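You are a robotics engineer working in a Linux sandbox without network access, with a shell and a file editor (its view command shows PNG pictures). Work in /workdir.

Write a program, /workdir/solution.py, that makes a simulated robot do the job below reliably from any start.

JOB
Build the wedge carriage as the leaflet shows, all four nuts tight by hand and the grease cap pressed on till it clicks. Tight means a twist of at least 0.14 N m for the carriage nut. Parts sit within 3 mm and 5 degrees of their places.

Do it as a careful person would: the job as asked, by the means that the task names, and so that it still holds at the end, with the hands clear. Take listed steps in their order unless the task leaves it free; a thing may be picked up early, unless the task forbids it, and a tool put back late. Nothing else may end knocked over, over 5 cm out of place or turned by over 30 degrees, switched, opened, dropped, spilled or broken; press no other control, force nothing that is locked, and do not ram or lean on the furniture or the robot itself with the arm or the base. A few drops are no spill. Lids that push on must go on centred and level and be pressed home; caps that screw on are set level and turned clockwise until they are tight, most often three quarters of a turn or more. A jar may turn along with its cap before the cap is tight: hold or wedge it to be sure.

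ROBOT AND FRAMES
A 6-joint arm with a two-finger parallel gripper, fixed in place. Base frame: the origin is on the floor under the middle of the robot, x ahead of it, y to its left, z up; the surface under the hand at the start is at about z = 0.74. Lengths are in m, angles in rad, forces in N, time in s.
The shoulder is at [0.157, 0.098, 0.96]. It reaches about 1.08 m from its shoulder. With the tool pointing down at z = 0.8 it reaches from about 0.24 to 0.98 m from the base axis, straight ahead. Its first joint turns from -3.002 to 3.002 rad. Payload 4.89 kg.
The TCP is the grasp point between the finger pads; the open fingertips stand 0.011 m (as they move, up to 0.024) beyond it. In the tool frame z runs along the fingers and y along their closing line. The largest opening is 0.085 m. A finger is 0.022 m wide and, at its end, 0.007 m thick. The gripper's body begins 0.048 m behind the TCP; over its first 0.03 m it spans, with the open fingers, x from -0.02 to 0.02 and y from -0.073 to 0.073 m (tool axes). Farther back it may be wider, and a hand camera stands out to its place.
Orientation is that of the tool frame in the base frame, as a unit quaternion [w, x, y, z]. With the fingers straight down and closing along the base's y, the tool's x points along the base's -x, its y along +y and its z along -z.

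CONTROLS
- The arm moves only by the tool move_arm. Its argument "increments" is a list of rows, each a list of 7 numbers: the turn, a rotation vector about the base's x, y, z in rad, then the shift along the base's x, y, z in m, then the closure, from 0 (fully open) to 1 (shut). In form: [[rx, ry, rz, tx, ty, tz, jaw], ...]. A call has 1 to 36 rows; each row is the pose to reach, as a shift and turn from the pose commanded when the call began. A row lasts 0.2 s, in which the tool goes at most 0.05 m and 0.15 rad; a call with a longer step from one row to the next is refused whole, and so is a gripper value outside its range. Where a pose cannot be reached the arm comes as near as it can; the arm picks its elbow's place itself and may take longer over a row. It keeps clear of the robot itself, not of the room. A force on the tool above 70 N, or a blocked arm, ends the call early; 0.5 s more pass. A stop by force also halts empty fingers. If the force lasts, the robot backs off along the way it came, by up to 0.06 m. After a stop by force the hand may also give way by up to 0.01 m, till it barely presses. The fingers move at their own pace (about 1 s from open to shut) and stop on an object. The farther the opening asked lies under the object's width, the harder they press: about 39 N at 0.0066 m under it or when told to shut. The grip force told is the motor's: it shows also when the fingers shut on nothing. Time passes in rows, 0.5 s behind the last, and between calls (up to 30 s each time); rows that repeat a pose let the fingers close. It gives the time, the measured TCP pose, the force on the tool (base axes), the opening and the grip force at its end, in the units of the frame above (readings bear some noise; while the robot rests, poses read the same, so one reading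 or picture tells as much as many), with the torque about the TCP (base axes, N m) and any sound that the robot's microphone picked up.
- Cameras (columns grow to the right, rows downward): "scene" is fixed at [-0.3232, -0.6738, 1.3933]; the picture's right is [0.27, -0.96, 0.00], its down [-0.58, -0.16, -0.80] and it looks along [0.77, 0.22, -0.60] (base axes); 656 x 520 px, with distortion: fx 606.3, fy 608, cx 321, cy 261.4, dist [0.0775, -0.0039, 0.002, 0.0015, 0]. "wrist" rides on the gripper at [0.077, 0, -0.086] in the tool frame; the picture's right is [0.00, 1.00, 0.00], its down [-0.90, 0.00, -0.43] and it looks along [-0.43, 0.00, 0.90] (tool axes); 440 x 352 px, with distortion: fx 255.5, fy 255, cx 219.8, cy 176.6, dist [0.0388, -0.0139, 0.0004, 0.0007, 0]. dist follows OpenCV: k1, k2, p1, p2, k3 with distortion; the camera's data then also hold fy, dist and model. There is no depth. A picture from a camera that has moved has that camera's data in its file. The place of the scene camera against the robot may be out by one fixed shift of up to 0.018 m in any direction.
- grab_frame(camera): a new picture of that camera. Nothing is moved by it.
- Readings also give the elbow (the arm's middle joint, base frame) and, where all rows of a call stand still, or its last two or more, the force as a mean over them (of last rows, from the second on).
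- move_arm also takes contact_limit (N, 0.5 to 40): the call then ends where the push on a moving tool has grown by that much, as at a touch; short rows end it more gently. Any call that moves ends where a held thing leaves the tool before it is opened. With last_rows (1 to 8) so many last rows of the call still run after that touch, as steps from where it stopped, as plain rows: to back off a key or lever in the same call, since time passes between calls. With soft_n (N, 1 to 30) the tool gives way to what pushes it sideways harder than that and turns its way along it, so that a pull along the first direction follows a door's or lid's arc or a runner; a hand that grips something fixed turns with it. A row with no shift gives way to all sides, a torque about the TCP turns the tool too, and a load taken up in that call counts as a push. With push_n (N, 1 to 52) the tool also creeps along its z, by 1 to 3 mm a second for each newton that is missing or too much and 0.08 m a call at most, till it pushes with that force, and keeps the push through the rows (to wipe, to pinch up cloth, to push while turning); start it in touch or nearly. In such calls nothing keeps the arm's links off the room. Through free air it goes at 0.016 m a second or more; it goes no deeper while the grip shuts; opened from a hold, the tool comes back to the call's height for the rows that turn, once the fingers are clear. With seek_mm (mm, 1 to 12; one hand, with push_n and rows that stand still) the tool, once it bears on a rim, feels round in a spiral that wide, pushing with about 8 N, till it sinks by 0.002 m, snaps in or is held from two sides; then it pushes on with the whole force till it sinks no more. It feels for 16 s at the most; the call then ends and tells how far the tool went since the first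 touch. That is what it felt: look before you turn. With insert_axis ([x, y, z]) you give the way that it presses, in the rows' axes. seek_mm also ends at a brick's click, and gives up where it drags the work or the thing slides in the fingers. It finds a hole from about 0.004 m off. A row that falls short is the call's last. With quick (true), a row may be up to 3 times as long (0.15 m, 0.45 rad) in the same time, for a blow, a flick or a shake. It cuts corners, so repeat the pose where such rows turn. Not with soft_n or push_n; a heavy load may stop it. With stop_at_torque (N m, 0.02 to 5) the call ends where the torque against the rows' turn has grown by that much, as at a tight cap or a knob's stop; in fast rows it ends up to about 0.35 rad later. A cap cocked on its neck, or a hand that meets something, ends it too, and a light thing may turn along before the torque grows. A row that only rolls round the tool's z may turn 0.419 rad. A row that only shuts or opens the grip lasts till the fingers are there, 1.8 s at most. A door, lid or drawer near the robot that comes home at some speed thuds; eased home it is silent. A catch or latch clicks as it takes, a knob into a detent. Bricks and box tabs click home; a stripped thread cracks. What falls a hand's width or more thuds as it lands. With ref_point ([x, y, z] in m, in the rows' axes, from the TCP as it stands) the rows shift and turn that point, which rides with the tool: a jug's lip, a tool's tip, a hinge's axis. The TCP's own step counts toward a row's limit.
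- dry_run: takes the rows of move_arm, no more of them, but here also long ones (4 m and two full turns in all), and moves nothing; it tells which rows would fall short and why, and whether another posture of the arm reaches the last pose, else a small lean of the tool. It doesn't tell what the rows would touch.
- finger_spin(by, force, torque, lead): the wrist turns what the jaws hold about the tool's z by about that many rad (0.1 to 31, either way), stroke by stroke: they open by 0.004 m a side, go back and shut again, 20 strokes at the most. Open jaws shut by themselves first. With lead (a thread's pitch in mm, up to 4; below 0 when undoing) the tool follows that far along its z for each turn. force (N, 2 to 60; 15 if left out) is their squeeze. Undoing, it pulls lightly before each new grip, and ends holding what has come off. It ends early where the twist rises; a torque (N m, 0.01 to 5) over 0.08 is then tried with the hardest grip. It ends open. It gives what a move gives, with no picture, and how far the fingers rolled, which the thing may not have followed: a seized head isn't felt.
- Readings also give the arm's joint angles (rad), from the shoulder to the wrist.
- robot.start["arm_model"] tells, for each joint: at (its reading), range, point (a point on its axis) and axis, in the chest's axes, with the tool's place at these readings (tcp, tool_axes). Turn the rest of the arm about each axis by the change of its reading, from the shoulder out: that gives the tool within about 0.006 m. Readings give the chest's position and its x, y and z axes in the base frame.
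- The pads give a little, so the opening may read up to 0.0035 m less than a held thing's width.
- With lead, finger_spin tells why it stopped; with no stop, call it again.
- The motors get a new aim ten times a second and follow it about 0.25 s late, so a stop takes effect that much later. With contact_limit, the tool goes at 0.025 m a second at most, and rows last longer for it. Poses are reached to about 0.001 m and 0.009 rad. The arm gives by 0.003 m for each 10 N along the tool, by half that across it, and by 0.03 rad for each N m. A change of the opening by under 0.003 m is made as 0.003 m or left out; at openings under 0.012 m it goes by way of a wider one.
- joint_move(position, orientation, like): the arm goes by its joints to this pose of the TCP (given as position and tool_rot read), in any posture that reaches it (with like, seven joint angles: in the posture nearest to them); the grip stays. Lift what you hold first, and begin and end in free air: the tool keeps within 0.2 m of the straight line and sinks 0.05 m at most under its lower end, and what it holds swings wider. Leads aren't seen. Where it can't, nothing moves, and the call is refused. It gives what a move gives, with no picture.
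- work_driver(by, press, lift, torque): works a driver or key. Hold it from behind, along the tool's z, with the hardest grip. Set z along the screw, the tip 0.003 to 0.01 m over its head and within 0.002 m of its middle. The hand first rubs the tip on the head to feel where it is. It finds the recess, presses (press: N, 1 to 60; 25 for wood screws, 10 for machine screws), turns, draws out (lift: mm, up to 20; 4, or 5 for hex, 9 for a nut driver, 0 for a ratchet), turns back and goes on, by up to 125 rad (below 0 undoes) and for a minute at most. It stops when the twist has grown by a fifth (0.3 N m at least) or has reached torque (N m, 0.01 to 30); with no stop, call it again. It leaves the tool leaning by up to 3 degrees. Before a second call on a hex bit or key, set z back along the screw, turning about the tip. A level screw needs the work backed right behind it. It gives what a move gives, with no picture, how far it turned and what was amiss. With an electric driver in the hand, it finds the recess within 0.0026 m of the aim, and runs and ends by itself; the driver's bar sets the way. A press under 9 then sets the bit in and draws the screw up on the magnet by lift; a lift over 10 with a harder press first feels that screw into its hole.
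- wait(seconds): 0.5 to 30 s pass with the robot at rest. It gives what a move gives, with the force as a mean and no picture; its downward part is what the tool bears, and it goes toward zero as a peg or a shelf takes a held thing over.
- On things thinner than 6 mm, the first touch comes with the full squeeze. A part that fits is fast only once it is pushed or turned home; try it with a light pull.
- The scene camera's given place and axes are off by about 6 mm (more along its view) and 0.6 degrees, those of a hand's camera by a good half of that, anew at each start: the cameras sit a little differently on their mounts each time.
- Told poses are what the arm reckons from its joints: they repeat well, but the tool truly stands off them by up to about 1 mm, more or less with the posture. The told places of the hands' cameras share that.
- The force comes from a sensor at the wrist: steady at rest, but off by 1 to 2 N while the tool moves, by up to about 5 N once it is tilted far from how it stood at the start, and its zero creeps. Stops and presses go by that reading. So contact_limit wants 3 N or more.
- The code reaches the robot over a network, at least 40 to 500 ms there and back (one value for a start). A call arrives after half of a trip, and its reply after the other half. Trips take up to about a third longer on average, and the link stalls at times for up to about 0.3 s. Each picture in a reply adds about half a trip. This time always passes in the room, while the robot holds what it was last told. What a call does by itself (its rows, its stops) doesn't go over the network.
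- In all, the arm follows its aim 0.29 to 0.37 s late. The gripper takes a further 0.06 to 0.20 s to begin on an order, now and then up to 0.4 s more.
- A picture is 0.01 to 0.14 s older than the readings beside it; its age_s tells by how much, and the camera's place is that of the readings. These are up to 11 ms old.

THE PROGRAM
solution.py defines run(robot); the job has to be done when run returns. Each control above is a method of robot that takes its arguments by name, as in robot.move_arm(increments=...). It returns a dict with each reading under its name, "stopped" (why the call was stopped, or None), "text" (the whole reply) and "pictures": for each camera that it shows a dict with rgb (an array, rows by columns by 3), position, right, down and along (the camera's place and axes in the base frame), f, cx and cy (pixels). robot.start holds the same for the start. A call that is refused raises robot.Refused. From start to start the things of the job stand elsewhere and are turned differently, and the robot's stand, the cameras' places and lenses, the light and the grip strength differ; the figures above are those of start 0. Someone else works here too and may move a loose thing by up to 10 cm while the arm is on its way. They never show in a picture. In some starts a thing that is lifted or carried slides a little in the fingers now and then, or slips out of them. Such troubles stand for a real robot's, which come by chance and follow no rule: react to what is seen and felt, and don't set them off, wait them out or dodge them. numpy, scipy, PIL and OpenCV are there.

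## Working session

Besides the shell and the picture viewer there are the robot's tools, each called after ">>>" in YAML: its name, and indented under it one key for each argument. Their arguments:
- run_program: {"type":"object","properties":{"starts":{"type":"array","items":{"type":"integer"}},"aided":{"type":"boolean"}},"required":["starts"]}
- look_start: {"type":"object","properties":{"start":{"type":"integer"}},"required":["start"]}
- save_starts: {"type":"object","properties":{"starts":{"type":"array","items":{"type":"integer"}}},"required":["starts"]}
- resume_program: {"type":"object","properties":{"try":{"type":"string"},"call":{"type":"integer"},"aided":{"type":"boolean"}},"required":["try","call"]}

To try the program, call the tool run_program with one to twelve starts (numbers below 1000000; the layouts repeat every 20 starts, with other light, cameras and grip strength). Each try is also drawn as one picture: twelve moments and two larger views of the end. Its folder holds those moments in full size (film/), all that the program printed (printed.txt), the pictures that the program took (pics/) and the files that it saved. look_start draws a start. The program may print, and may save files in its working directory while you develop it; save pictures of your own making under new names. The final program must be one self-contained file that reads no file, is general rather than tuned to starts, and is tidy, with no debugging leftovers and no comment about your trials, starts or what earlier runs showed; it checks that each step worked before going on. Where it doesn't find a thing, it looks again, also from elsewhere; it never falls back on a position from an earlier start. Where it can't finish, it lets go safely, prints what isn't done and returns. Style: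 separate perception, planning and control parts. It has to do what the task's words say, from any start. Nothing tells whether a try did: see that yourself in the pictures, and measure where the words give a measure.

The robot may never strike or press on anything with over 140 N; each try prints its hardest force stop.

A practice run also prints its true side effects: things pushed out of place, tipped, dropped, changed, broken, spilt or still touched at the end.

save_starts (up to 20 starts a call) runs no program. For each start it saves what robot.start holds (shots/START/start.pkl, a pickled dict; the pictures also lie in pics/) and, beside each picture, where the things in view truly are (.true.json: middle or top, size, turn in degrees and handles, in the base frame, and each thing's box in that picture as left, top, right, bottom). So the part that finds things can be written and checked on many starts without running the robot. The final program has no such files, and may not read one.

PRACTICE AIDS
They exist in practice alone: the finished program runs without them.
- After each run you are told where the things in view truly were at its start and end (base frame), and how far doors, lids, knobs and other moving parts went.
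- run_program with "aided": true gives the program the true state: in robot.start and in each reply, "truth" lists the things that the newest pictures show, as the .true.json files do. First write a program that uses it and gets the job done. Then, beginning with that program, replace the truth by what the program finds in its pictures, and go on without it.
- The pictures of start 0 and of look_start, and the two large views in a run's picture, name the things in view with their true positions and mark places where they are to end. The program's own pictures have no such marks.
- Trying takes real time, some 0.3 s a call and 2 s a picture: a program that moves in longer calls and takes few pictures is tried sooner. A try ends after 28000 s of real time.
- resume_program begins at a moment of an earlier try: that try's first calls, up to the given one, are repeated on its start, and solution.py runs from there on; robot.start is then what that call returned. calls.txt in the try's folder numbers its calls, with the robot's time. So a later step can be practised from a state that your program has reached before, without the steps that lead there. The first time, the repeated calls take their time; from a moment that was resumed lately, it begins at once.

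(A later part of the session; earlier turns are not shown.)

```bash
cd /workdir; cat src/a_parts.py
```

```text
"""Builds the wedge carriage: pads, dowels, shims, spacers, keepers, washers, nuts, bush, cap.

Sections: geometry, the parts, perception, planning, control, the job.
Lengths are in m and angles in rad. A pose is a 4 x 4 matrix; a part's frame has its origin in
the middle of its underside, z along its axis and x along its length.
"""
import contextlib
import copy
import functools
import itertools
from dataclasses import dataclass, replace

import cv2
import numpy as np
from scipy import ndimage
from scipy.spatial.transform import Rotation

MM = 0.001
DEG = np.pi / 180
UP = np.array([0.0, 0.0, 1.0])
SIDES = (-1, 1)


# ======================================================================================
# Geometry
# ======================================================================================

def turn(vector):
    return Rotation.from_rotvec(vector).as_matrix()


def turn_of(axes):
    return Rotation.from_matrix(axes).as_rotvec()


def unit(vector):
    return vector / (np.linalg.norm(vector) + 1e-12)


def turn_between(a, b):
    """The shortest turn, as a vector, from one direction to another."""
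    axis = np.cross(a, b)
    return unit(axis) * np.arctan2(np.linalg.norm(axis), a @ b)


def make_pose(place=(0, 0, 0), axes=None):
    pose = np.eye(4)
    pose[:3, 3] = place
    if axes is not None:
        pose[:3, :3] = axes
    return pose


def flat_pose(x, y, z, yaw=0.0):
    return make_pose((x, y, z), turn(yaw * UP))


def shifted(pose, by):
    return make_pose(pose[:3, 3] + by, pose[:3, :3])


def carry(pose, points):
    """Points given in a pose's frame, in the frame around it."""
    return np.asarray(points) @ pose[:3, :3].T + pose[:3, 3]


def inverse(pose):
    return make_pose(-pose[:3, 3] @ pose[:3, :3], pose[:3, :3].T)


def difference(pose, other):
    """The shift and the turn that lead from the other pose to this one."""
    return np.r_[(pose - other)[:3, 3], turn_of(pose[:3, :3] @ other[:3, :3].T)]


def heading(yaw):
    return np.array([np.cos(yaw), np.sin(yaw), 0.0])


def bearing(vector):
    return float(np.arctan2(vector[1], vector[0]))


def wrap(angle, period=2 * np.pi):
    return (angle + period / 2) % period - period / 2


def apart(a, b):
    """The distance of two points, seen from above."""
    return float(np.hypot(a[0] - b[0], a[1] - b[1]))


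def ring(radius, z, x=0.0, y=0.0, corners=32):
    angles = np.arange(corners) * 2 * np.pi / corners
    return np.c_[x + radius * np.cos(angles), y + radius * np.sin(angles), np.full(corners, z)]


def drum(radius, low, high, corners=32):
    return np.vstack([ring(radius, z, corners=corners) for z in (low, high)])


def block(length, width, low, high, x=0.0, y=0.0):
    return np.array([(x + i * length / 2, y + j * width / 2, z)
                     for z in (low, high) for i, j in ((-1, -1), (1, -1), (1, 1), (-1, 1))])


@dataclass
class Solid:
    """A box or a cylinder about the origin of its pose."""
    pose: np.ndarray
    half: np.ndarray
    round: bool = False

    def at(self, pose):
        return Solid(pose @ self.pose, self.half, self.round)

    @property
    def corners(self):
        x, y, z = self.half
        return carry(self.pose, drum(x, -z, z, 16) if self.round else block(2 * x, 2 * y, -z, z))

    def distances(self, points):
        """How far points are from it; below zero inside."""
        local = abs((np.asarray(points) - self.pose[:3, 3]) @ self.pose[:3, :3])
        if self.round:
            local[..., 0] = np.hypot(local[..., 0], local[..., 1])
            local[..., 1] = -1
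        beyond = local - self.half
        return np.linalg.norm(np.maximum(beyond, 0), axis=-1) + np.minimum(beyond.max(-1), 0)


class Obstacles:
    """Solids to keep clear of, and poses of the tool that have been tried in vain."""

    def __init__(self, solids, shunned=()):
        self.solids, self.shunned = solids, shunned
        self.low, self.high = (np.array([bound(solid.corners, 0) for solid in solids]) for bound in (np.min, np.max))

    def least(self, points, radii=0.0, above=-np.inf):
        """How near spheres come to the solids that reach above some height; 0.03 at the most."""
        low, high = (points.T - radii).min(1) - 0.03, (points.T + radii).max(1) + 0.03
        near = (self.low < high).all(1) & (self.high > low).all(1) & (self.high[:, 2] > above)
        return min([0.03] + [(self.solids[index].distances(points) - radii).min() for index in np.flatnonzero(near)])

    def gap(self, points, radii=0.0):
        """The same for the solids that reach up to the spheres."""
        return self.least(points, radii, (points[:, 2] - radii).min() - 0.5 * MM)

    def shuns(self, tool):
        return any(np.linalg.norm((tool - other)[:3, 3]) < 6 * MM and abs((tool * other)[:3, 1:3].sum(0)).min() > 0.97
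                   for other in self.shunned)

    def drop(self, points):
        """How far points can sink till they meet the solids; below zero if they are in them a little."""
        by = -8 * MM
        for _ in range(12):
            by += max(self.least(points - by * UP), 0)
        return by


def box(length, width, low, high, x=0.0, y=0.0):
    return Solid(make_pose((x, y, (low + high) / 2)), np.array([length, width, high - low]) / 2)


def post(radius, low, high, x=0.0, y=0.0):
    return Solid(make_pose((x, y, (low + high) / 2)), np.array([radius, radius, (high - low) / 2]), True)


# ======================================================================================
# The parts
# ======================================================================================

# A pixel's tone is (warmth, redness, lightness), all against the wood's. A cue tells which
# way the tone changes from beside a face onto it.
COLD, GOLD, RED = (-1.0, 0.0, 0.0), (1.0, 0.0, 0.0), (0.0, 1.0, 0.0)
LIGHT, DARK, ANY = (0.0, 0.0, 1.0), (0.0, 0.0, -0.6), (0.0, 0.0, 0.0)


@dataclass
class Face:
    """A convex piece whose outline shows in a picture. A mark lies flat on another piece."""
    corners: np.ndarray
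    cue: tuple
    mark: bool = False


@dataclass(eq=False)
class Kind:
    """A kind of thing. Upright steel mirrors the wood in its sides, so only its top is a face."""
    name: str
    colour: str
    body: list
    faces: list
    period: float = 0.0     # the turn about z after which it looks the same; 0 if round
    width: float = 0.0      # across the fingers
    tips: tuple = ()        # how far over its underside the fingertips hold it, the best first
    holds: tuple = (0.0,)   # how far from its middle it can be held without swinging
    straddle: float = 0.0   # the opening with which the fingertips press on its top
    toppled: tuple = ()     # the tilts at which it can rest other than upright
    sides: list = None      # its faces when it rests so
    steady: float = 0.0     # the tilt from which it still settles upright

    def corners(self):
        return np.vstack([solid.corners for solid in self.body])

    @property
    def height(self):
        return self.corners[:, 2].max()

    @property
    def is_bar(self):
        return self.body[0].half[0] > 0.04

    @property
    def reversible(self):
        return np.pi not in self.toppled


def holes(xs, y, z, radius, cue=DARK):
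    return [Face(ring(radius, z, x, y), cue, mark=True) for x in xs]


def with_ends(corners):
    """A prism's outline, and those of its two ends."""
    return [Face(corners, ANY), *[Face(end, ANY, mark=True) for end in np.split(corners, 2)]]


HEAVY_HOLDS = tuple(np.array([0, -8, 8, -20, 20]) * MM)
LIGHT_HOLDS = HEAVY_HOLDS + (-36 * MM, 36 * MM)
BENCH_Z = 0.74
PLATE_TOP, STUD_TOP = 16 * MM, 59 * MM
STUD_X, STUD_Y, POCKET_X = 108 * MM, 48 * MM, 72 * MM
STUDS = [(i * STUD_X, j * STUD_Y) for i in (-1, 1) for j in (-1, 1)]
BORE, NIPPLE = (0.0, 100 * MM), (36 * MM, 100 * MM)
KEEPER_HOLES_Y = 8 * MM
BOARD_TOP, RACK_TOP = 14 * MM, 22 * MM
PEGS = [(-47.5 * MM, y * MM) for y in (-84, -28, 28, 84)]
RACKS = [(60.5 * MM, 0.0), (114.5 * MM, 0.0)]

PLATE = Kind(
    "carriage plate", "blue",
    [box(0.25, 0.15, 0, PLATE_TOP), box(0.096, 0.08, 0, PLATE_TOP, 0, 0.085),
     post(6 * MM, 0, 28 * MM, *NIPPLE), *[post(5 * MM, 0, STUD_TOP, *at) for at in STUDS]],
    [Face(block(0.25, 0.15, 0, PLATE_TOP), COLD), Face(block(0.096, 0.08, 0, PLATE_TOP, 0, 0.085), COLD),
     *holes([BORE[0]], BORE[1], PLATE_TOP, 14.15 * MM), *holes([-STUD_X, STUD_X], 0, PLATE_TOP, 5.1 * MM)],
    period=2 * np.pi)
BOARD = Kind(
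    "board", "wood",
    [box(0.275, 0.23, 0, BOARD_TOP), *[box(0.1, 0.007, 0, RACK_TOP, 0.0875, y) for y in (-0.024, 0.024)],
     *[post(0.005, 0, 0.03, *at) for at in PEGS], *[post(0.008, 0, RACK_TOP, *at) for at in PEGS]],
    [Face(block(0.275, 0.23, BOARD_TOP, BOARD_TOP), ANY)], period=2 * np.pi)
SLOPE = make_pose((0, 0, 0.005), turn((60 * DEG, 0, 0)))
LEAFLET = Kind(
    "leaflet", "grey",
    [box(0.43, 0.31, -0.06, 0.004, 0, 0.15).at(SLOPE), box(0.43, 0.12, 0, 0.2, 0, 0.18)],
    [Face(carry(SLOPE, block(0.42, 0.297, 0, 0, 0, 0.1485)), COLD)], period=2 * np.pi)

PAD = Kind(
    "wear pad", "white", [box(0.11, 0.03, 0, 12.5 * MM)],
    [Face(block(0.11, 0.03, 0, 12.3 * MM), LIGHT)],
    period=np.pi, width=0.03, tips=(6.5 * MM,), holds=LIGHT_HOLDS, steady=55 * DEG,
    sides=with_ends(block(0.11, 0.03, 0, 12.3 * MM)))
DOWEL = Kind(
    "dowel pin", "grey", [post(5 * MM, 0, 28 * MM)],
    [Face(ring(4.7 * MM, 27.8 * MM), COLD)],
    width=0.01, tips=(13 * MM,), toppled=(90 * DEG,), sides=with_ends(drum(5 * MM, 0, 27.8 * MM)), steady=5 * DEG)
SHIM = Kind(
    "brass shim", "gold", [box(0.14, 0.026, 0, 1.5 * MM)],
    [Face(block(0.14, 0.026, 0.5 * MM, 1.5 * MM), ANY), *holes([-STUD_Y, 0, STUD_Y], 0, 1.5 * MM, 5.5 * MM, ANY)],
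    period=np.pi, width=0.026, tips=(-3 * MM, 0.7 * MM), holds=LIGHT_HOLDS, straddle=0.025, steady=55 * DEG)
SPACER = Kind(
    "spacer bar", "grey", [box(0.14, 0.026, 0, 18 * MM)],
    [Face(block(0.14, 0.026, 17.8 * MM, 17.8 * MM), COLD), *holes([-STUD_Y, 0, STUD_Y], 0, 17.6 * MM, 5.35 * MM)],
    period=np.pi, width=0.026, tips=(7.5 * MM,), holds=HEAVY_HOLDS, steady=45 * DEG,
    sides=[*with_ends(block(0.14, 0.026, 0, 17.8 * MM)), *holes([-STUD_Y, 0, STUD_Y], 0, 17.6 * MM, 5.35 * MM),
           *holes([-STUD_Y, 0, STUD_Y], 0, 0, 5.35 * MM)])
KEEPER = Kind(
    "keeper bar", "red", [box(0.14, 0.042, 0, 0.01)],
    [Face(block(0.14, 0.042, 0, 0.01), RED), *holes([-STUD_Y, STUD_Y], KEEPER_HOLES_Y, 9.8 * MM, 5.5 * MM)],
    period=2 * np.pi, width=0.042, tips=(2 * MM,), holds=HEAVY_HOLDS, steady=55 * DEG)
WASHER = Kind(
    "washer", "grey", [post(12.5 * MM, 0, 4 * MM)],
    [Face(drum(12.4 * MM, 0.5 * MM, 4 * MM), COLD)],
    width=0.025, tips=(-2 * MM, 0.7 * MM), straddle=0.015, steady=55 * DEG,
    sides=[Face(drum(12.4 * MM, 0, 4 * MM), ANY), *holes([0], 0, 4 * MM, 5.4 * MM), *holes([0], 0, 0, 5.4 * MM)])
NUT = Kind(
    "nut", "grey", [post(9.3 * MM, 0, 0.01)],
    [Face(ring(9.85 * MM, 0.01, corners=6), COLD), *holes([0], 0, 0.01, 5.25 * MM)],
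    period=np.pi / 3, width=0.017, tips=(2.5 * MM,), toppled=(90 * DEG,), steady=40 * DEG,
    sides=[*with_ends(drum(9.8 * MM, 0, 0.01, 6)), *holes([0], 0, 0.01, 5.25 * MM), *holes([0], 0, 0, 5.25 * MM)])
BUSH = Kind(
    "flanged bush", "gold", [post(18 * MM, 15 * MM, 23 * MM), post(14 * MM, 0, 15 * MM)],
    [Face(ring(17.8 * MM, 22.7 * MM), ANY), *holes([0], 0, 22.7 * MM, 10.1 * MM)],
    width=0.036, tips=(13 * MM,), straddle=0.021, toppled=(75 * DEG, np.pi), steady=25 * DEG,
    sides=[Face(drum(17.8 * MM, 15.5 * MM, 22.5 * MM), ANY), Face(drum(13.8 * MM, 0.5 * MM, 15 * MM), ANY),
           *holes([0], 0, 22.7 * MM, 10.1 * MM), *holes([0], 0, 0, 10.1 * MM), *holes([0], 0, 0, 13.6 * MM, ANY)])
CAP = Kind(
    "grease cap", "gold", [post(6.5 * MM, 0, 13 * MM)],
    [Face(drum(6.5 * MM, 0, 12.7 * MM), GOLD)],
    width=0.013, tips=(4 * MM,), toppled=(90 * DEG, np.pi), steady=20 * DEG)


@dataclass(eq=False)
class Thing:
    kind: Kind
    pose: np.ndarray
    worth: float = 1.0      # how much it looks like its kind

    @property
    def middle(self):
        return carry(self.pose, (0, 0, self.kind.height / 2))

    @property
    def tilt(self):
        return float(np.arccos(np.clip(self.pose[2, 2], -1, 1)))

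    @property
    def upright(self):
        return self.tilt < 3 * DEG

    @property
    def solids(self):
        return [solid.at(self.pose) for solid in self.kind.body]

    @property
    def corners(self):
        return carry(self.pose, self.kind.corners)

    def at(self, pose):
        return Thing(self.kind, pose @ self.pose, self.worth)

    def flipped(self):
        return Thing(self.kind, self.pose @ make_pose(self.kind.height * UP, turn((0, np.pi, 0))), self.worth)

    @property
    def skin(self):
        """Points on it, close enough to each other to tell what it would touch."""
        corners = self.corners
        if not self.kind.is_bar:
            return corners[::2]
        lines = [corners[[i, j]] for i, j in ((0, 1), (3, 2), (4, 5), (7, 6))]
        return np.vstack([np.linspace(*line, 21) for line in lines + [(lines[0] + lines[1]) / 2]])

    @property
    def faces(self):
        return self.kind.faces if self.upright or not self.kind.sides else self.kind.sides


def resting(kind, tilt):
    """A part's pose when it rests with this tilt on the level z = 0, its middle over the origin."""
    axes = turn((0, tilt, 0)) @ turn(UP * (30 * DEG if tilt and kind is NUT else 0))
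    corners = (kind.sides[0].corners if tilt and kind is NUT else kind.corners) @ axes.T
    return make_pose((-axes[0, 2] * kind.height / 2, 0, -corners[:, 2].min()), axes)


@dataclass(eq=False)
class Slot:
    """A part's place on the plate. Heights are those of the part's underside over the bench."""
    kind: Kind
    pose: np.ndarray
    mouth: float            # the height at which it begins to go in or on
    short: float = 0.0      # the last bit, which it is dropped, pressed or screwed

    @property
    def seat(self):
        return self.pose[2, 3]


SLOTS = [
    *[Slot(PAD, flat_pose(side * POCKET_X, 0, 11 * MM, np.pi / 2), PLATE_TOP) for side in SIDES],
    *[Slot(DOWEL, flat_pose(side * STUD_X, 0, 3.6 * MM), PLATE_TOP, 4.5 * MM) for side in SIDES],
    *[Slot(SHIM, flat_pose(side * STUD_X, 0, PLATE_TOP, np.pi / 2), STUD_TOP, 12 * MM) for side in SIDES],
    *[Slot(SPACER, flat_pose(side * STUD_X, 0, 17.5 * MM, np.pi / 2), STUD_TOP) for side in SIDES],
    *[Slot(KEEPER, flat_pose(side * (STUD_X - KEEPER_HOLES_Y), 0, 35.5 * MM, -side * np.pi / 2), STUD_TOP)
      for side in SIDES],
    *[Slot(WASHER, flat_pose(*at, 45.5 * MM), STUD_TOP, 4 * MM) for at in STUDS],
    *[Slot(NUT, flat_pose(*at, 50.2 * MM), STUD_TOP, 8 * MM) for at in STUDS],
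    Slot(BUSH, flat_pose(*BORE, 0.5 * MM), PLATE_TOP, 9.2 * MM),
    Slot(CAP, flat_pose(*NIPPLE, 19.4 * MM), 28 * MM, 1.8 * MM)]
PUSH_FITS = (DOWEL, BUSH, CAP)
THIN = (SHIM, WASHER)
```

```bash
cd /workdir; cat src/d_plan.py
```

```text
# ======================================================================================
# Planning
# ======================================================================================

ARM_AXIS = np.array([0.06, 0.0, 0.96])
ARM_LENGTH, WRIST_ASIDE, WRIST_OUT, WRIST_BACK = 0.817, 0.1335, 0.1, 0.242
ROLL_LIMIT, SWING_LIMIT = 2.97, -1.89
FULL_OPENING, FINGER_HALF = 0.085, 0.011
RELEASE = 0.01          # by how much the fingers open to let go
LEAST_ROOM = 1.2 * MM
SKIM_PITCH = 0.4        # a flat shim is taken with the pads' corners
TRAVEL_Z = BENCH_Z + STUD_TOP + 13 * MM
POINTING_DOWN = np.diag([-1.0, 1.0, -1.0])


def tool_axes(yaw, lean=(0, 0, 0)):
    """The tool pointing down, its camera behind it as seen along the yaw, and then leant."""
    return turn(lean) @ turn(yaw * UP) @ POINTING_DOWN


def pitched(yaw, pitch):
    """The tool with its fingers tipped forward about their closing line."""
    return tool_axes(yaw, -pitch * heading(yaw + np.pi / 2))


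def closing_along(line, pitch):
    """The tool's axes as near to pointing down as this closing line allows, and then tipped about it."""
    down = unit(line[2] * line - UP)
    return turn(-pitch * line) @ np.c_[np.cross(line, down), line, down]


def outward(place):
    return bearing(np.asarray(place)[:3] - ARM_AXIS)


def polar(distance, direction, z):
    return np.r_[(ARM_AXIS + distance * heading(direction))[:2], z]


# ---- what the arm can reach, and what it would touch ----------------------------------

@dataclass
class Posture:
    spare: float            # the length that the arm has left
    swing: float            # its first joint
    roll: float             # its last joint
    joints: np.ndarray      # points within the wrist's joints and the forearm


def posture(tool):
    wrist = tool[:3, 3] - WRIST_BACK * tool[:3, 2] - ARM_AXIS
    swing = bearing(wrist) - np.arcsin(min(1.0, WRIST_ASIDE / np.hypot(*wrist[:2])))
    aside = heading(swing + np.pi / 2)
    out = unit(np.cross(tool[:3, 2], aside))
    bend = wrist - WRIST_OUT * out
    forearm = bend - WRIST_ASIDE * aside
    return Posture(ARM_LENGTH - np.linalg.norm(forearm), swing, np.arctan2(out @ tool[:3, 1], -out @ tool[:3, 0]),
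                   ARM_AXIS + np.array([wrist, bend, forearm, 0.85 * forearm, 0.7 * forearm]))


def reachable(tool):
    """Whether the arm is long enough, its joints turn far enough and it keeps off its own body."""
    arm = posture(tool)
    wrist, _, forearm = arm.joints[:3]
    folded = min(apart(wrist, ARM_AXIS) - 0.6 * max(ARM_AXIS[2] - forearm[2], 0), apart(tool[:3, 3], ARM_AXIS)) < 0.29
    return arm.spare > 0.012 and abs(arm.roll) < ROLL_LIMIT and arm.swing > SWING_LIMIT and not folded


@functools.lru_cache(maxsize=None)
def hand_spheres(opening):
    """Rows of (x, y, z, radius) in the tool's frame: the fingers' skin, links, body and camera."""
    tip, half = finger_reach(opening), opening / 2
    skin = [(x * MM, side * (half + share * np.interp(back, (0, 16, 40), (7, 15, 18)) * MM), tip - back * MM, 0)
            for back in (0, 4, 9, 16, 24, 32, 40) for x in (-11, -5.5, 0, 5.5, 11)
            for share in (0, 0.5, 1) for side in SIDES if back == 0 or share == 1 or abs(x) == 11]
    links = [(0, side * y, z, 0.02) for side in SIDES
             for y, z in ((half + 0.004, tip - 0.052), (half / 2 + 0.03, -0.048), (0.053, -0.064), (0.015, -0.066))]
    body = [(0, 0, -0.1, 0.04), (0, 0, -0.145, 0.045), (0, 0, -0.19, 0.05), (0.082, 0, -0.098, 0.028),
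            (0.05, 0, -0.11, 0.025)]
    return np.array(skin + links + body)


def room(obstacles, tool, opening, held=None):
    """How near the arm, and what it holds, come to obstacles; below zero if it can't get there."""
    if not reachable(tool) or obstacles.shuns(tool):
        return -1.0
    spheres = hand_spheres(round(opening, 4))
    skin, rest = spheres[spheres[:, 3] == 0], spheres[spheres[:, 3] > 0]
    gaps = [obstacles.gap(carry(tool, skin[:, :3])),
            obstacles.gap(np.vstack([carry(tool, rest[:, :3]), posture(tool).joints]), np.r_[rest[:, 3], [0.062] * 5])]
    return min(gaps + ([obstacles.gap(held.at(tool).skin)] if held else []))


# ---- ways through the air -------------------------------------------------------------

def lean_and_yaw(tool):
    """The inverse of tool_axes, with the yaw counted on as the last joint has it."""
    lean, arm = turn_between(-UP, tool[:3, 2]), posture(tool)
    return lean, arm.swing - arm.roll + wrap(bearing(-turn(-lean) @ tool[:3, 0]) - arm.swing + arm.roll)


def path(start, end, stride=0.045):
    """Poses from one to the other: round the arm's axis, and never through the last joint's stop."""
    def numbers(tool):
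        lean, yaw = lean_and_yaw(tool)
        return np.r_[apart(tool[:3, 3], ARM_AXIS), outward(tool[:3, 3]), tool[2, 3], lean, yaw]

    first, change = numbers(start), numbers(end) - numbers(start)
    length = np.linalg.norm(change[:3] * (1, max(first[0], first[0] + change[0]), 1))
    turning = np.linalg.norm(change[3:6]) + abs(change[6])
    count = int(max(length / stride, turning / 0.14)) + 1
    steps = (first + change * (k + 1) / count for k in range(count))
    return [make_pose(polar(*n[:3]), tool_axes(n[6], n[3:6])) for n in steps]


def lowest(tool, opening, held=None):
    """The height down to which the fingers and what they hold reach."""
    points = np.vstack([hand_spheres(round(opening, 4))[:, :3]] + ([held.corners] if held else []))
    return carry(tool, points)[:, 2].min()


def raised(tool, opening, held=None, level=TRAVEL_Z):
    """The same pose, high enough for the fingers and what they hold to be over this level."""
    return shifted(tool, UP * max(0.0, level - lowest(tool, opening, held)))


def route(start, goal, opening, obstacles, held=None):
    """Up, across and down: the lowest and straightest way that is clear."""
    def drawn_in(tool, by):
        distance = apart(tool[:3, 3], ARM_AXIS)
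        return make_pose(polar(max(distance - by, min(distance, 0.45)), outward(tool[:3, 3]), tool[2, 3]), tool[:3, :3])

    ways = []
    for lift, pull in ((0, 0), (0, 0.06), (0.06, 0.06), (0.03, 0.15), (0.12, 0.15), (0.22, 0.3)):
        over_start, over_goal = (raised(tool, opening, held, TRAVEL_Z + lift) for tool in (start, goal))
        stops = [over_start, drawn_in(over_start, pull), drawn_in(over_goal, pull), over_goal]
        across = [pose for leg in zip(stops, stops[1:]) for pose in path(*leg, 0.028 if held else 0.045)]
        clearance = min(room(obstacles, pose, opening, held) for pose in across)
        ways.append((clearance, path(start, over_start, 0.03) + across + path(over_goal, goal, 0.03)))
        if clearance > 0.01:
            break
    return max(ways, key=lambda way: way[0])[1]


# ---- where to look from ---------------------------------------------------------------

def view_of(target, turned, distance, obstacles):
    """A pose that shows a point from about this side and distance, or None."""
    direction = outward(target)
    for back, lean, extra in itertools.product((0, 0.04), (0, 0.2, 0.4, 0.6), (0, 0.4, -0.4)):
        axes = tool_axes(direction + turned + extra, -lean * heading(direction + np.pi / 2))
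        tool = make_pose(target - (distance + back) * axes[:, 2], axes)
        if room(obstacles, tool, FULL_OPENING) > 0.012:
            return tool
    return None


def views_of(target, turns, distance, obstacles):
    views = (view_of(target, turned, distance, obstacles) for turned in turns)
    return [view for view in views if view is not None]


def sweep(distance, direction, spread, z, turned):
    """Poses along an arc round the arm's axis."""
    count = int(2 * abs(spread) * distance / 0.12) + 2
    return [make_pose(polar(distance, angle, z), tool_axes(angle + turned))
            for angle in direction + np.linspace(-spread, spread, count)]


def search_places(layout, first):
    """Places all over the bench, ever farther from the first."""
    points = [point for point in layout.bench.places(8).reshape(-1, 3)
              if layout.bench.inland(point) > 0.03 and 0.35 < apart(point, ARM_AXIS) < 0.95]
    return spread_out([first, *sorted(points, key=lambda point: apart(point, first))], 0.16, 24)


def spread_out(points, distance, most):
    """The first of these points that aren't close to an earlier one."""
    chosen, points = [], np.reshape(points, (-1, 3))
    while len(points) and len(chosen) < most:
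        chosen.append(points[0])
        points = points[np.linalg.norm((points - points[0])[:, :2], axis=1) > distance]
    return chosen


def calibration_views(plate):
    """Views of the plate that differ in height, turn and lean."""
    middle = carry(plate.pose, (0, 0.02, PLATE_TOP))
    views = []
    for height, turned, pitch, roll, aside in (
            (0.17, -1.4, 0, 0, 0), (0.09, -1.4, 0, 0, 0.06), (0.09, 0, 0, 0, -0.06), (0.15, 0, 0, 0.5, 0),
            (0.15, 0, 0.45, 0, 0), (0.15, 0, 0, -0.5, 0), (0.15, 0, -0.3, 0, 0), (0.17, 0, 0, 0, 0),
            (0.09, 0, 0, 0, 0.06), (0.09, 1.4, 0, 0, -0.06), (0.17, 1.4, 0, 0, 0), (0.17, 2.6, 0, 0, 0)):
        yaw = outward(middle) + turned
        left = heading(yaw + np.pi / 2)
        axes = tool_axes(yaw, roll * heading(yaw) - pitch * left)
        views.append(make_pose(middle - height * axes[:, 2] + aside * left, axes))
    return views


# ---- taking a part squarely, and putting it in ----------------------------------------

@dataclass
class Grasp:
    tool: np.ndarray
    width: float
    opening: float          # on the way in
    merit: float
    skims: bool = False     # the fingertips are to touch what the part lies on

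    def before(self, height):
        """The tool's pose this much higher on its way in, which is as steep as the pads allow."""
        line = self.tool[:3, 1]
        return shifted(self.tool, height * (UP - line[2] * line) / (1 - line[2] ** 2))


def grasp_of(point, axes, width, obstacles, aside=0.0, depth=0.0):
    """The grasp that has a point of the part at this place on the pads, or None if there is no room."""
    tool = make_pose(point - axes @ (aside, 0, finger_reach(width) - depth), axes)
    if room(obstacles, tool, width) < LEAST_ROOM:
        return None
    gap, play = max((min(room(obstacles, tool, width + 2 * play), play, 6 * MM), play)
                    for play in (7 * MM, 4 * MM, 2.5 * MM))
    grasp = Grasp(tool, width, width + 2 * play, gap - 0.5 * MM * abs(posture(tool).roll))
    gaps = [gap] + [room(obstacles, grasp.before(height), grasp.opening) for height in (0.008, 0.02)]
    return grasp if min(gaps) > LEAST_ROOM else None


def square_grasp(thing, slot, layout):
    """The best grasp of an upright part that lets it be put in its slot, or None."""
    kind, obstacles = thing.kind, layout.round_about(thing)
    step = np.pi if kind.is_bar else np.pi / 3 if kind is NUT else np.pi / 12
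    for tips in kind.tips if thing.upright else ():
        skims = kind in THIN and tips > 0
        pitches = (SKIM_PITCH, -SKIM_PITCH) if skims and kind.is_bar else (0.0,)
        grasps = []
        for yaw, along, pitch in itertools.product(np.arange(0, 2 * np.pi - 1e-6, step), kind.holds, pitches):
            axes = thing.pose[:3, :3] @ pitched(yaw, pitch)
            point = carry(thing.pose, (along, 0, tips))
            grasp = grasp_of(point, axes, kind.width, obstacles, FINGER_HALF * np.sign(pitch))
            if grasp:
                grasps.append(replace(grasp, merit=grasp.merit - 0.3 * abs(along), skims=skims))
        for grasp in sorted(grasps, key=lambda grasp: -grasp.merit):
            if fitting(slot, thing.at(inverse(grasp.tool)), layout) is not None:
                return grasp
    return None


def squared(pose):
    """A bar's pose in the hand once the pads have lined it up."""
    across = np.array([0.0, np.sign(pose[1, 1]), 0.0])
    along = unit(pose[:3, 0] * (1, 0, 1))
    return make_pose(pose[:3, 3], np.c_[along, across, np.cross(along, across)])


def roomiest(tools, opening, short, layout):
    obstacles = Obstacles(layout.solids())
    rated = [(min(room(obstacles, shifted(tool, short * UP), opening), 8 * MM) - MM * abs(posture(tool).roll), tool)
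             for tool in tools]
    merit, tool = max(rated, key=lambda item: item[0])
    return tool if merit > -0.005 else None


def fitting(slot, held, layout):
    """The tool's pose that has the held part on its seat, or None."""
    step = slot.kind.period if slot.kind.is_bar else np.pi / 2
    across = 0.0 if slot.kind.is_bar else bearing(inverse(held.pose)[:, 0])
    tools = [layout.plate.pose @ slot.pose @ flat_pose(0, 0, 0, yaw - across) @ inverse(held.pose)
             for yaw in np.arange(0, 2 * np.pi - 1e-6, step)]
    return roomiest(tools, slot.kind.width + 8 * MM, slot.short, layout)


def lies_in(thing, slot, layout):
    """Whether a part is in its slot, so that it needs a press at the most."""
    seat = layout.plate.pose @ slot.pose
    skew = wrap(bearing(thing.pose[:, 0]) - bearing(seat[:, 0]), np.pi) * slot.kind.is_bar
    proud = thing.pose[2, 3] - seat[2, 3] - slot.short * (slot.kind in PUSH_FITS)
    return thing.upright and apart(thing.pose[:, 3], seat[:, 3]) < 2.5 * MM and abs(skew) < 3 * DEG and proud < 2 * MM


def on_stud(thing, layout):
    return thing.middle[2] < layout.plate.pose[2, 3] + STUD_TOP + thing.kind.height / 2 and any(
        apart(thing.middle, carry(layout.plate.pose, (*stud, 0))) < 3 * MM for stud in STUDS)


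def pressing(slot, layout):
    """The tool's pose that has the fingertips on the seated part, or None."""
    kind, seat = slot.kind, layout.plate.pose @ slot.pose
    place = carry(seat, (0, 0, kind.height + finger_reach(kind.straddle)))
    tools = [make_pose(place, tool_axes(bearing(seat[:, 0]) + k * np.pi / 2)) for k in range(4)]
    return roomiest(tools, kind.straddle, MM, layout)


# ---- putting right a part that lies badly ---------------------------------------------

LEANS = np.array([(pitch, roll, 0) for pitch in range(-60, 61, 5) for roll in range(-55, 56, 5)
                  if np.hypot(pitch, roll) <= 60]) * DEG
UPS = Rotation.from_rotvec(LEANS).apply(-UP)    # the ways in which the hand can lean: up, in its frame


@dataclass
class Tipping:
    """How the hand leans to set a part down."""
    merit: float
    up: np.ndarray          # in the tool's frame
    height: float           # of the TCP over the bench
    slack: float            # by how much lower the hand could go


@functools.lru_cache(maxsize=None)
def hand_heights(width):
    """For each lean, how high over the bench the TCP has to stay while the fingers let go."""
    spheres = np.vstack([hand_spheres(opening) for opening in (width, width + RELEASE)])
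    margins = spheres[:, 3] + np.where(spheres[:, 3] > 0, 9 * MM, 0.8 * MM)
    return (margins - UPS @ spheres[:, :3].T).max(1)


def tipping(held, width, upside_down=False):
    """The lean that leaves the held part upright; failing that, one that is upside down on its side."""
    kind = held.kind
    touching, least = -(UPS @ held.corners.T).min(1), hand_heights(round(width, 4))
    fall = np.maximum(least - touching, 0)
    rise = UPS @ held.pose[:3, 2]
    tilt = np.arccos(np.clip(abs(rise) if kind.reversible else rise, -1, 1))
    harmless = 0.0 if kind in PUSH_FITS else np.where((tilt < 15 * DEG) | (kind is not SPACER), 6 * MM, 0.0)
    gain = np.select([fall > harmless, tilt <= kind.steady, upside_down & (rise > -0.3)], [-1, 1, 0.5])
    merit = gain - 0.002 * np.minimum(tilt / kind.steady, 2) - 0.002 * np.linalg.norm(LEANS, axis=1) - 0.3 * fall
    best = merit.argmax()
    return Tipping(merit[best], UPS[best], (touching + fall)[best], np.clip(touching - least, 0, 4 * MM)[best])


def free_spots(layout, part, near):
    """Bare places for a part on the bench within easy reach, the handiest first."""
    view, radius = layout.bench, 0.07 if part.kind.is_bar else 0.02
    points = view.places(3)
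    wood = view.mean("wood", view.footprint([ring(radius + 0.015, 0)], 0) == 0)[::3, ::3]
    distance = np.linalg.norm((points - ARM_AXIS)[..., :2], axis=-1)
    points = points[(wood > 0.75) & (distance > 0.42) & (distance < 0.82)] * (1, 1, 0) + BENCH_Z * UP
    free = np.min([solid.distances(points + 5 * MM * UP) for solid in layout.solids(part)[1:]], 0)
    order = np.argsort(0.08 * np.linalg.norm(points - near, axis=1) - np.minimum(free, radius + 0.05))
    return spread_out(points[order[(free[order] > 0.02) & (free[order] < 0.2)]], 0.04, 8)


def setting_down(held, width, lean, spots, obstacles):
    """The pose toward which the tool sinks, with this lean, to leave the held part at a free spot; or None."""
    leaning = turn(turn_between(POINTING_DOWN @ lean.up, UP)) @ POINTING_DOWN
    for spot in spots:
        rated = []
        for yaw in outward(spot) + np.arange(-150, 151, 30) * DEG:
            axes = turn(yaw * UP) @ leaning
            tool = make_pose(spot - np.r_[(axes @ held.middle)[:2], -lean.height], axes)
            gap = min(room(obstacles, shifted(tool, 0.6 * MM * UP), opening, held)
                      for opening in (width, width + RELEASE))
            rated.append((min(gap, 0.02) - MM * abs(posture(tool).roll), gap, tool))
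        _, gap, tool = max(rated, key=lambda item: item[0])
        if gap > 0.008:
            return shifted(tool, -lean.slack * UP)
    return None


def pinches(thing):
    """(point, line, width, merit) for the ways in which the fingers can close on a part."""
    kind, (along, across, axis) = thing.kind, thing.pose[:3, :3].T
    upper = unit(across * across[2] if kind.is_bar else UP - axis[2] * axis) * max(kind.width / 2 - (5 if kind.is_bar else 8) * MM, 0)
    if kind.is_bar:
        ways = [(thing.middle + hold * along + extra, line, width, -0.1 * abs(hold)) for hold in kind.holds
                for line, width, extra in ((across, kind.width, 0), (axis, kind.height, upper))]
    else:
        level = across if thing.upright or kind is NUT else unit(np.cross(axis, UP))
        heights = {DOWEL: (14 * MM, 9 * MM, 19 * MM), BUSH: (19 * MM,)}.get(kind, (kind.height / 2,))
        ways = [(thing.middle + upper, axis, kind.height, -MM)]
        for step, height in itertools.product(range(12), heights):
            skew = abs(wrap(step * 15 * DEG, 60 * DEG)) * (kind is NUT)
            width = kind.width * np.cos(30 * DEG - skew) / np.cos(30 * DEG)
            ways.append((carry(thing.pose, (0, 0, height)), turn(step * 15 * DEG * axis) @ level, width, -MM * skew))
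    return [(point, side * line, width, merit - 0.004 * abs(line[2]))
            for point, line, width, merit in ways for side in SIDES if abs(line[2]) < 0.75]


def regrasp(thing, layout):
    """(grasp, pose for setting down) that leave a part upright and handy, or else closer to that; or None."""
    obstacles, itself = layout.round_about(thing), Obstacles(thing.solids)
    asides = (0,) if thing.kind.is_bar else (0, -4 * MM, 4 * MM, -7.5 * MM, 7.5 * MM)
    options = []
    for (point, line, width, merit), pitch in itertools.product(pinches(thing), np.arange(-60, 61, 10) * DEG):
        axes = closing_along(line, pitch)
        for aside, depth in itertools.product(asides, (MM, 3 * MM, 5 * MM, 9 * MM)) if axes[2, 2] < -0.49 else ():
            tool = make_pose(point - axes @ (aside, 0, finger_reach(width) - depth), axes)
            held = thing.at(inverse(tool))
            lean = tipping(held, width, thing.pose[2, 2] < -0.5)
            grip = min(depth, FINGER_HALF - abs(aside), 5 * MM) - 0.002 * abs(pitch)
            options.append((lean.merit + merit + grip, (point, axes, width, obstacles, aside, depth), held, lean))

    best, spots = None, free_spots(layout, thing, thing.middle)
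    for promise, hold, held, lean in sorted(options, key=lambda option: -option[0]):
        if promise < -0.5 or best and promise + 6 * MM < best[0]:
            break
        grasp = grasp_of(*hold)
        if grasp and (not best or promise + grasp.merit > best[0]) and room(itself, grasp.tool, grasp.opening) > MM:
            landing = setting_down(held, grasp.width, lean, spots, obstacles)
            if landing is not None:
                best = promise + grasp.merit, grasp, landing
    return best and best[1:]


def fingertip_poses(thing):
    """Poses in which the shut fingers stand on a part's top, the most central and upright first."""
    itself, tip = Obstacles(thing.solids), finger_reach(0)
    face = hand_spheres(0.0)[hand_spheres(0.0)[:, 2] == tip, :3]
    for lean, (x, y), yaw in itertools.product((0, 0.4), ((0, 0), (7, 0), (-7, 0), (7, 3), (-7, 3), (7, -3), (-7, -3)),
                                               bearing(thing.pose[:, 0]) + np.arange(0, 360, 15) * DEG):
        axes = tool_axes(yaw, -lean * heading(outward(thing.middle) + np.pi / 2))
        tool = make_pose(thing.middle + 0.02 * UP - axes @ (x * MM, y * MM, tip), axes)
        yield shifted(tool, -itself.drop(carry(tool, face)) * UP)


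def dragging(thing, layout):
    """(start, end) for drawing a part by its top to where it lies freest and within reach; or None."""
    obstacles, skin = layout.round_about(thing), thing.skin + 2 * MM * UP

    def handiness(shift):
        place = thing.middle + shift
        beyond = max(apart(place, ARM_AXIS) - 0.8, 0.42 - apart(place, ARM_AXIS), 0.6 * (-1.55 - outward(place)), 0)
        return min(obstacles.gap(skin + shift), 0.02) - beyond

    shifts = []
    least, inland = min(obstacles.gap(skin) - MM, 2 * MM), min(layout.bench.inland(thing.middle), 0.05)
    for yaw in bearing(thing.pose[:, 0]) + np.arange(0, 360, 15) * DEG:
        for shift in np.arange(0.006, 0.13, 0.006)[:, None] * heading(yaw):
            if obstacles.gap(skin + shift) < least or layout.bench.inland(thing.middle + shift) < inland:
                break
            shifts.append((handiness(shift) - 0.05 * np.linalg.norm(shift), shift))
    starts = [start for start in fingertip_poses(thing)
              if min(room(obstacles, shifted(start, height * UP), 0.0) for height in (0, 0.008, 0.02)) > LEAST_ROOM]
    for merit, shift in sorted(shifts, key=lambda item: -item[0])[:40]:
        for start in starts[:40] if merit > handiness(0) + MM else ():
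            if all(room(obstacles, shifted(start, share * shift), 0.0) > LEAST_ROOM for share in np.linspace(1, 0.1, 10)):
                return start, shifted(start, shift)
    return None
```

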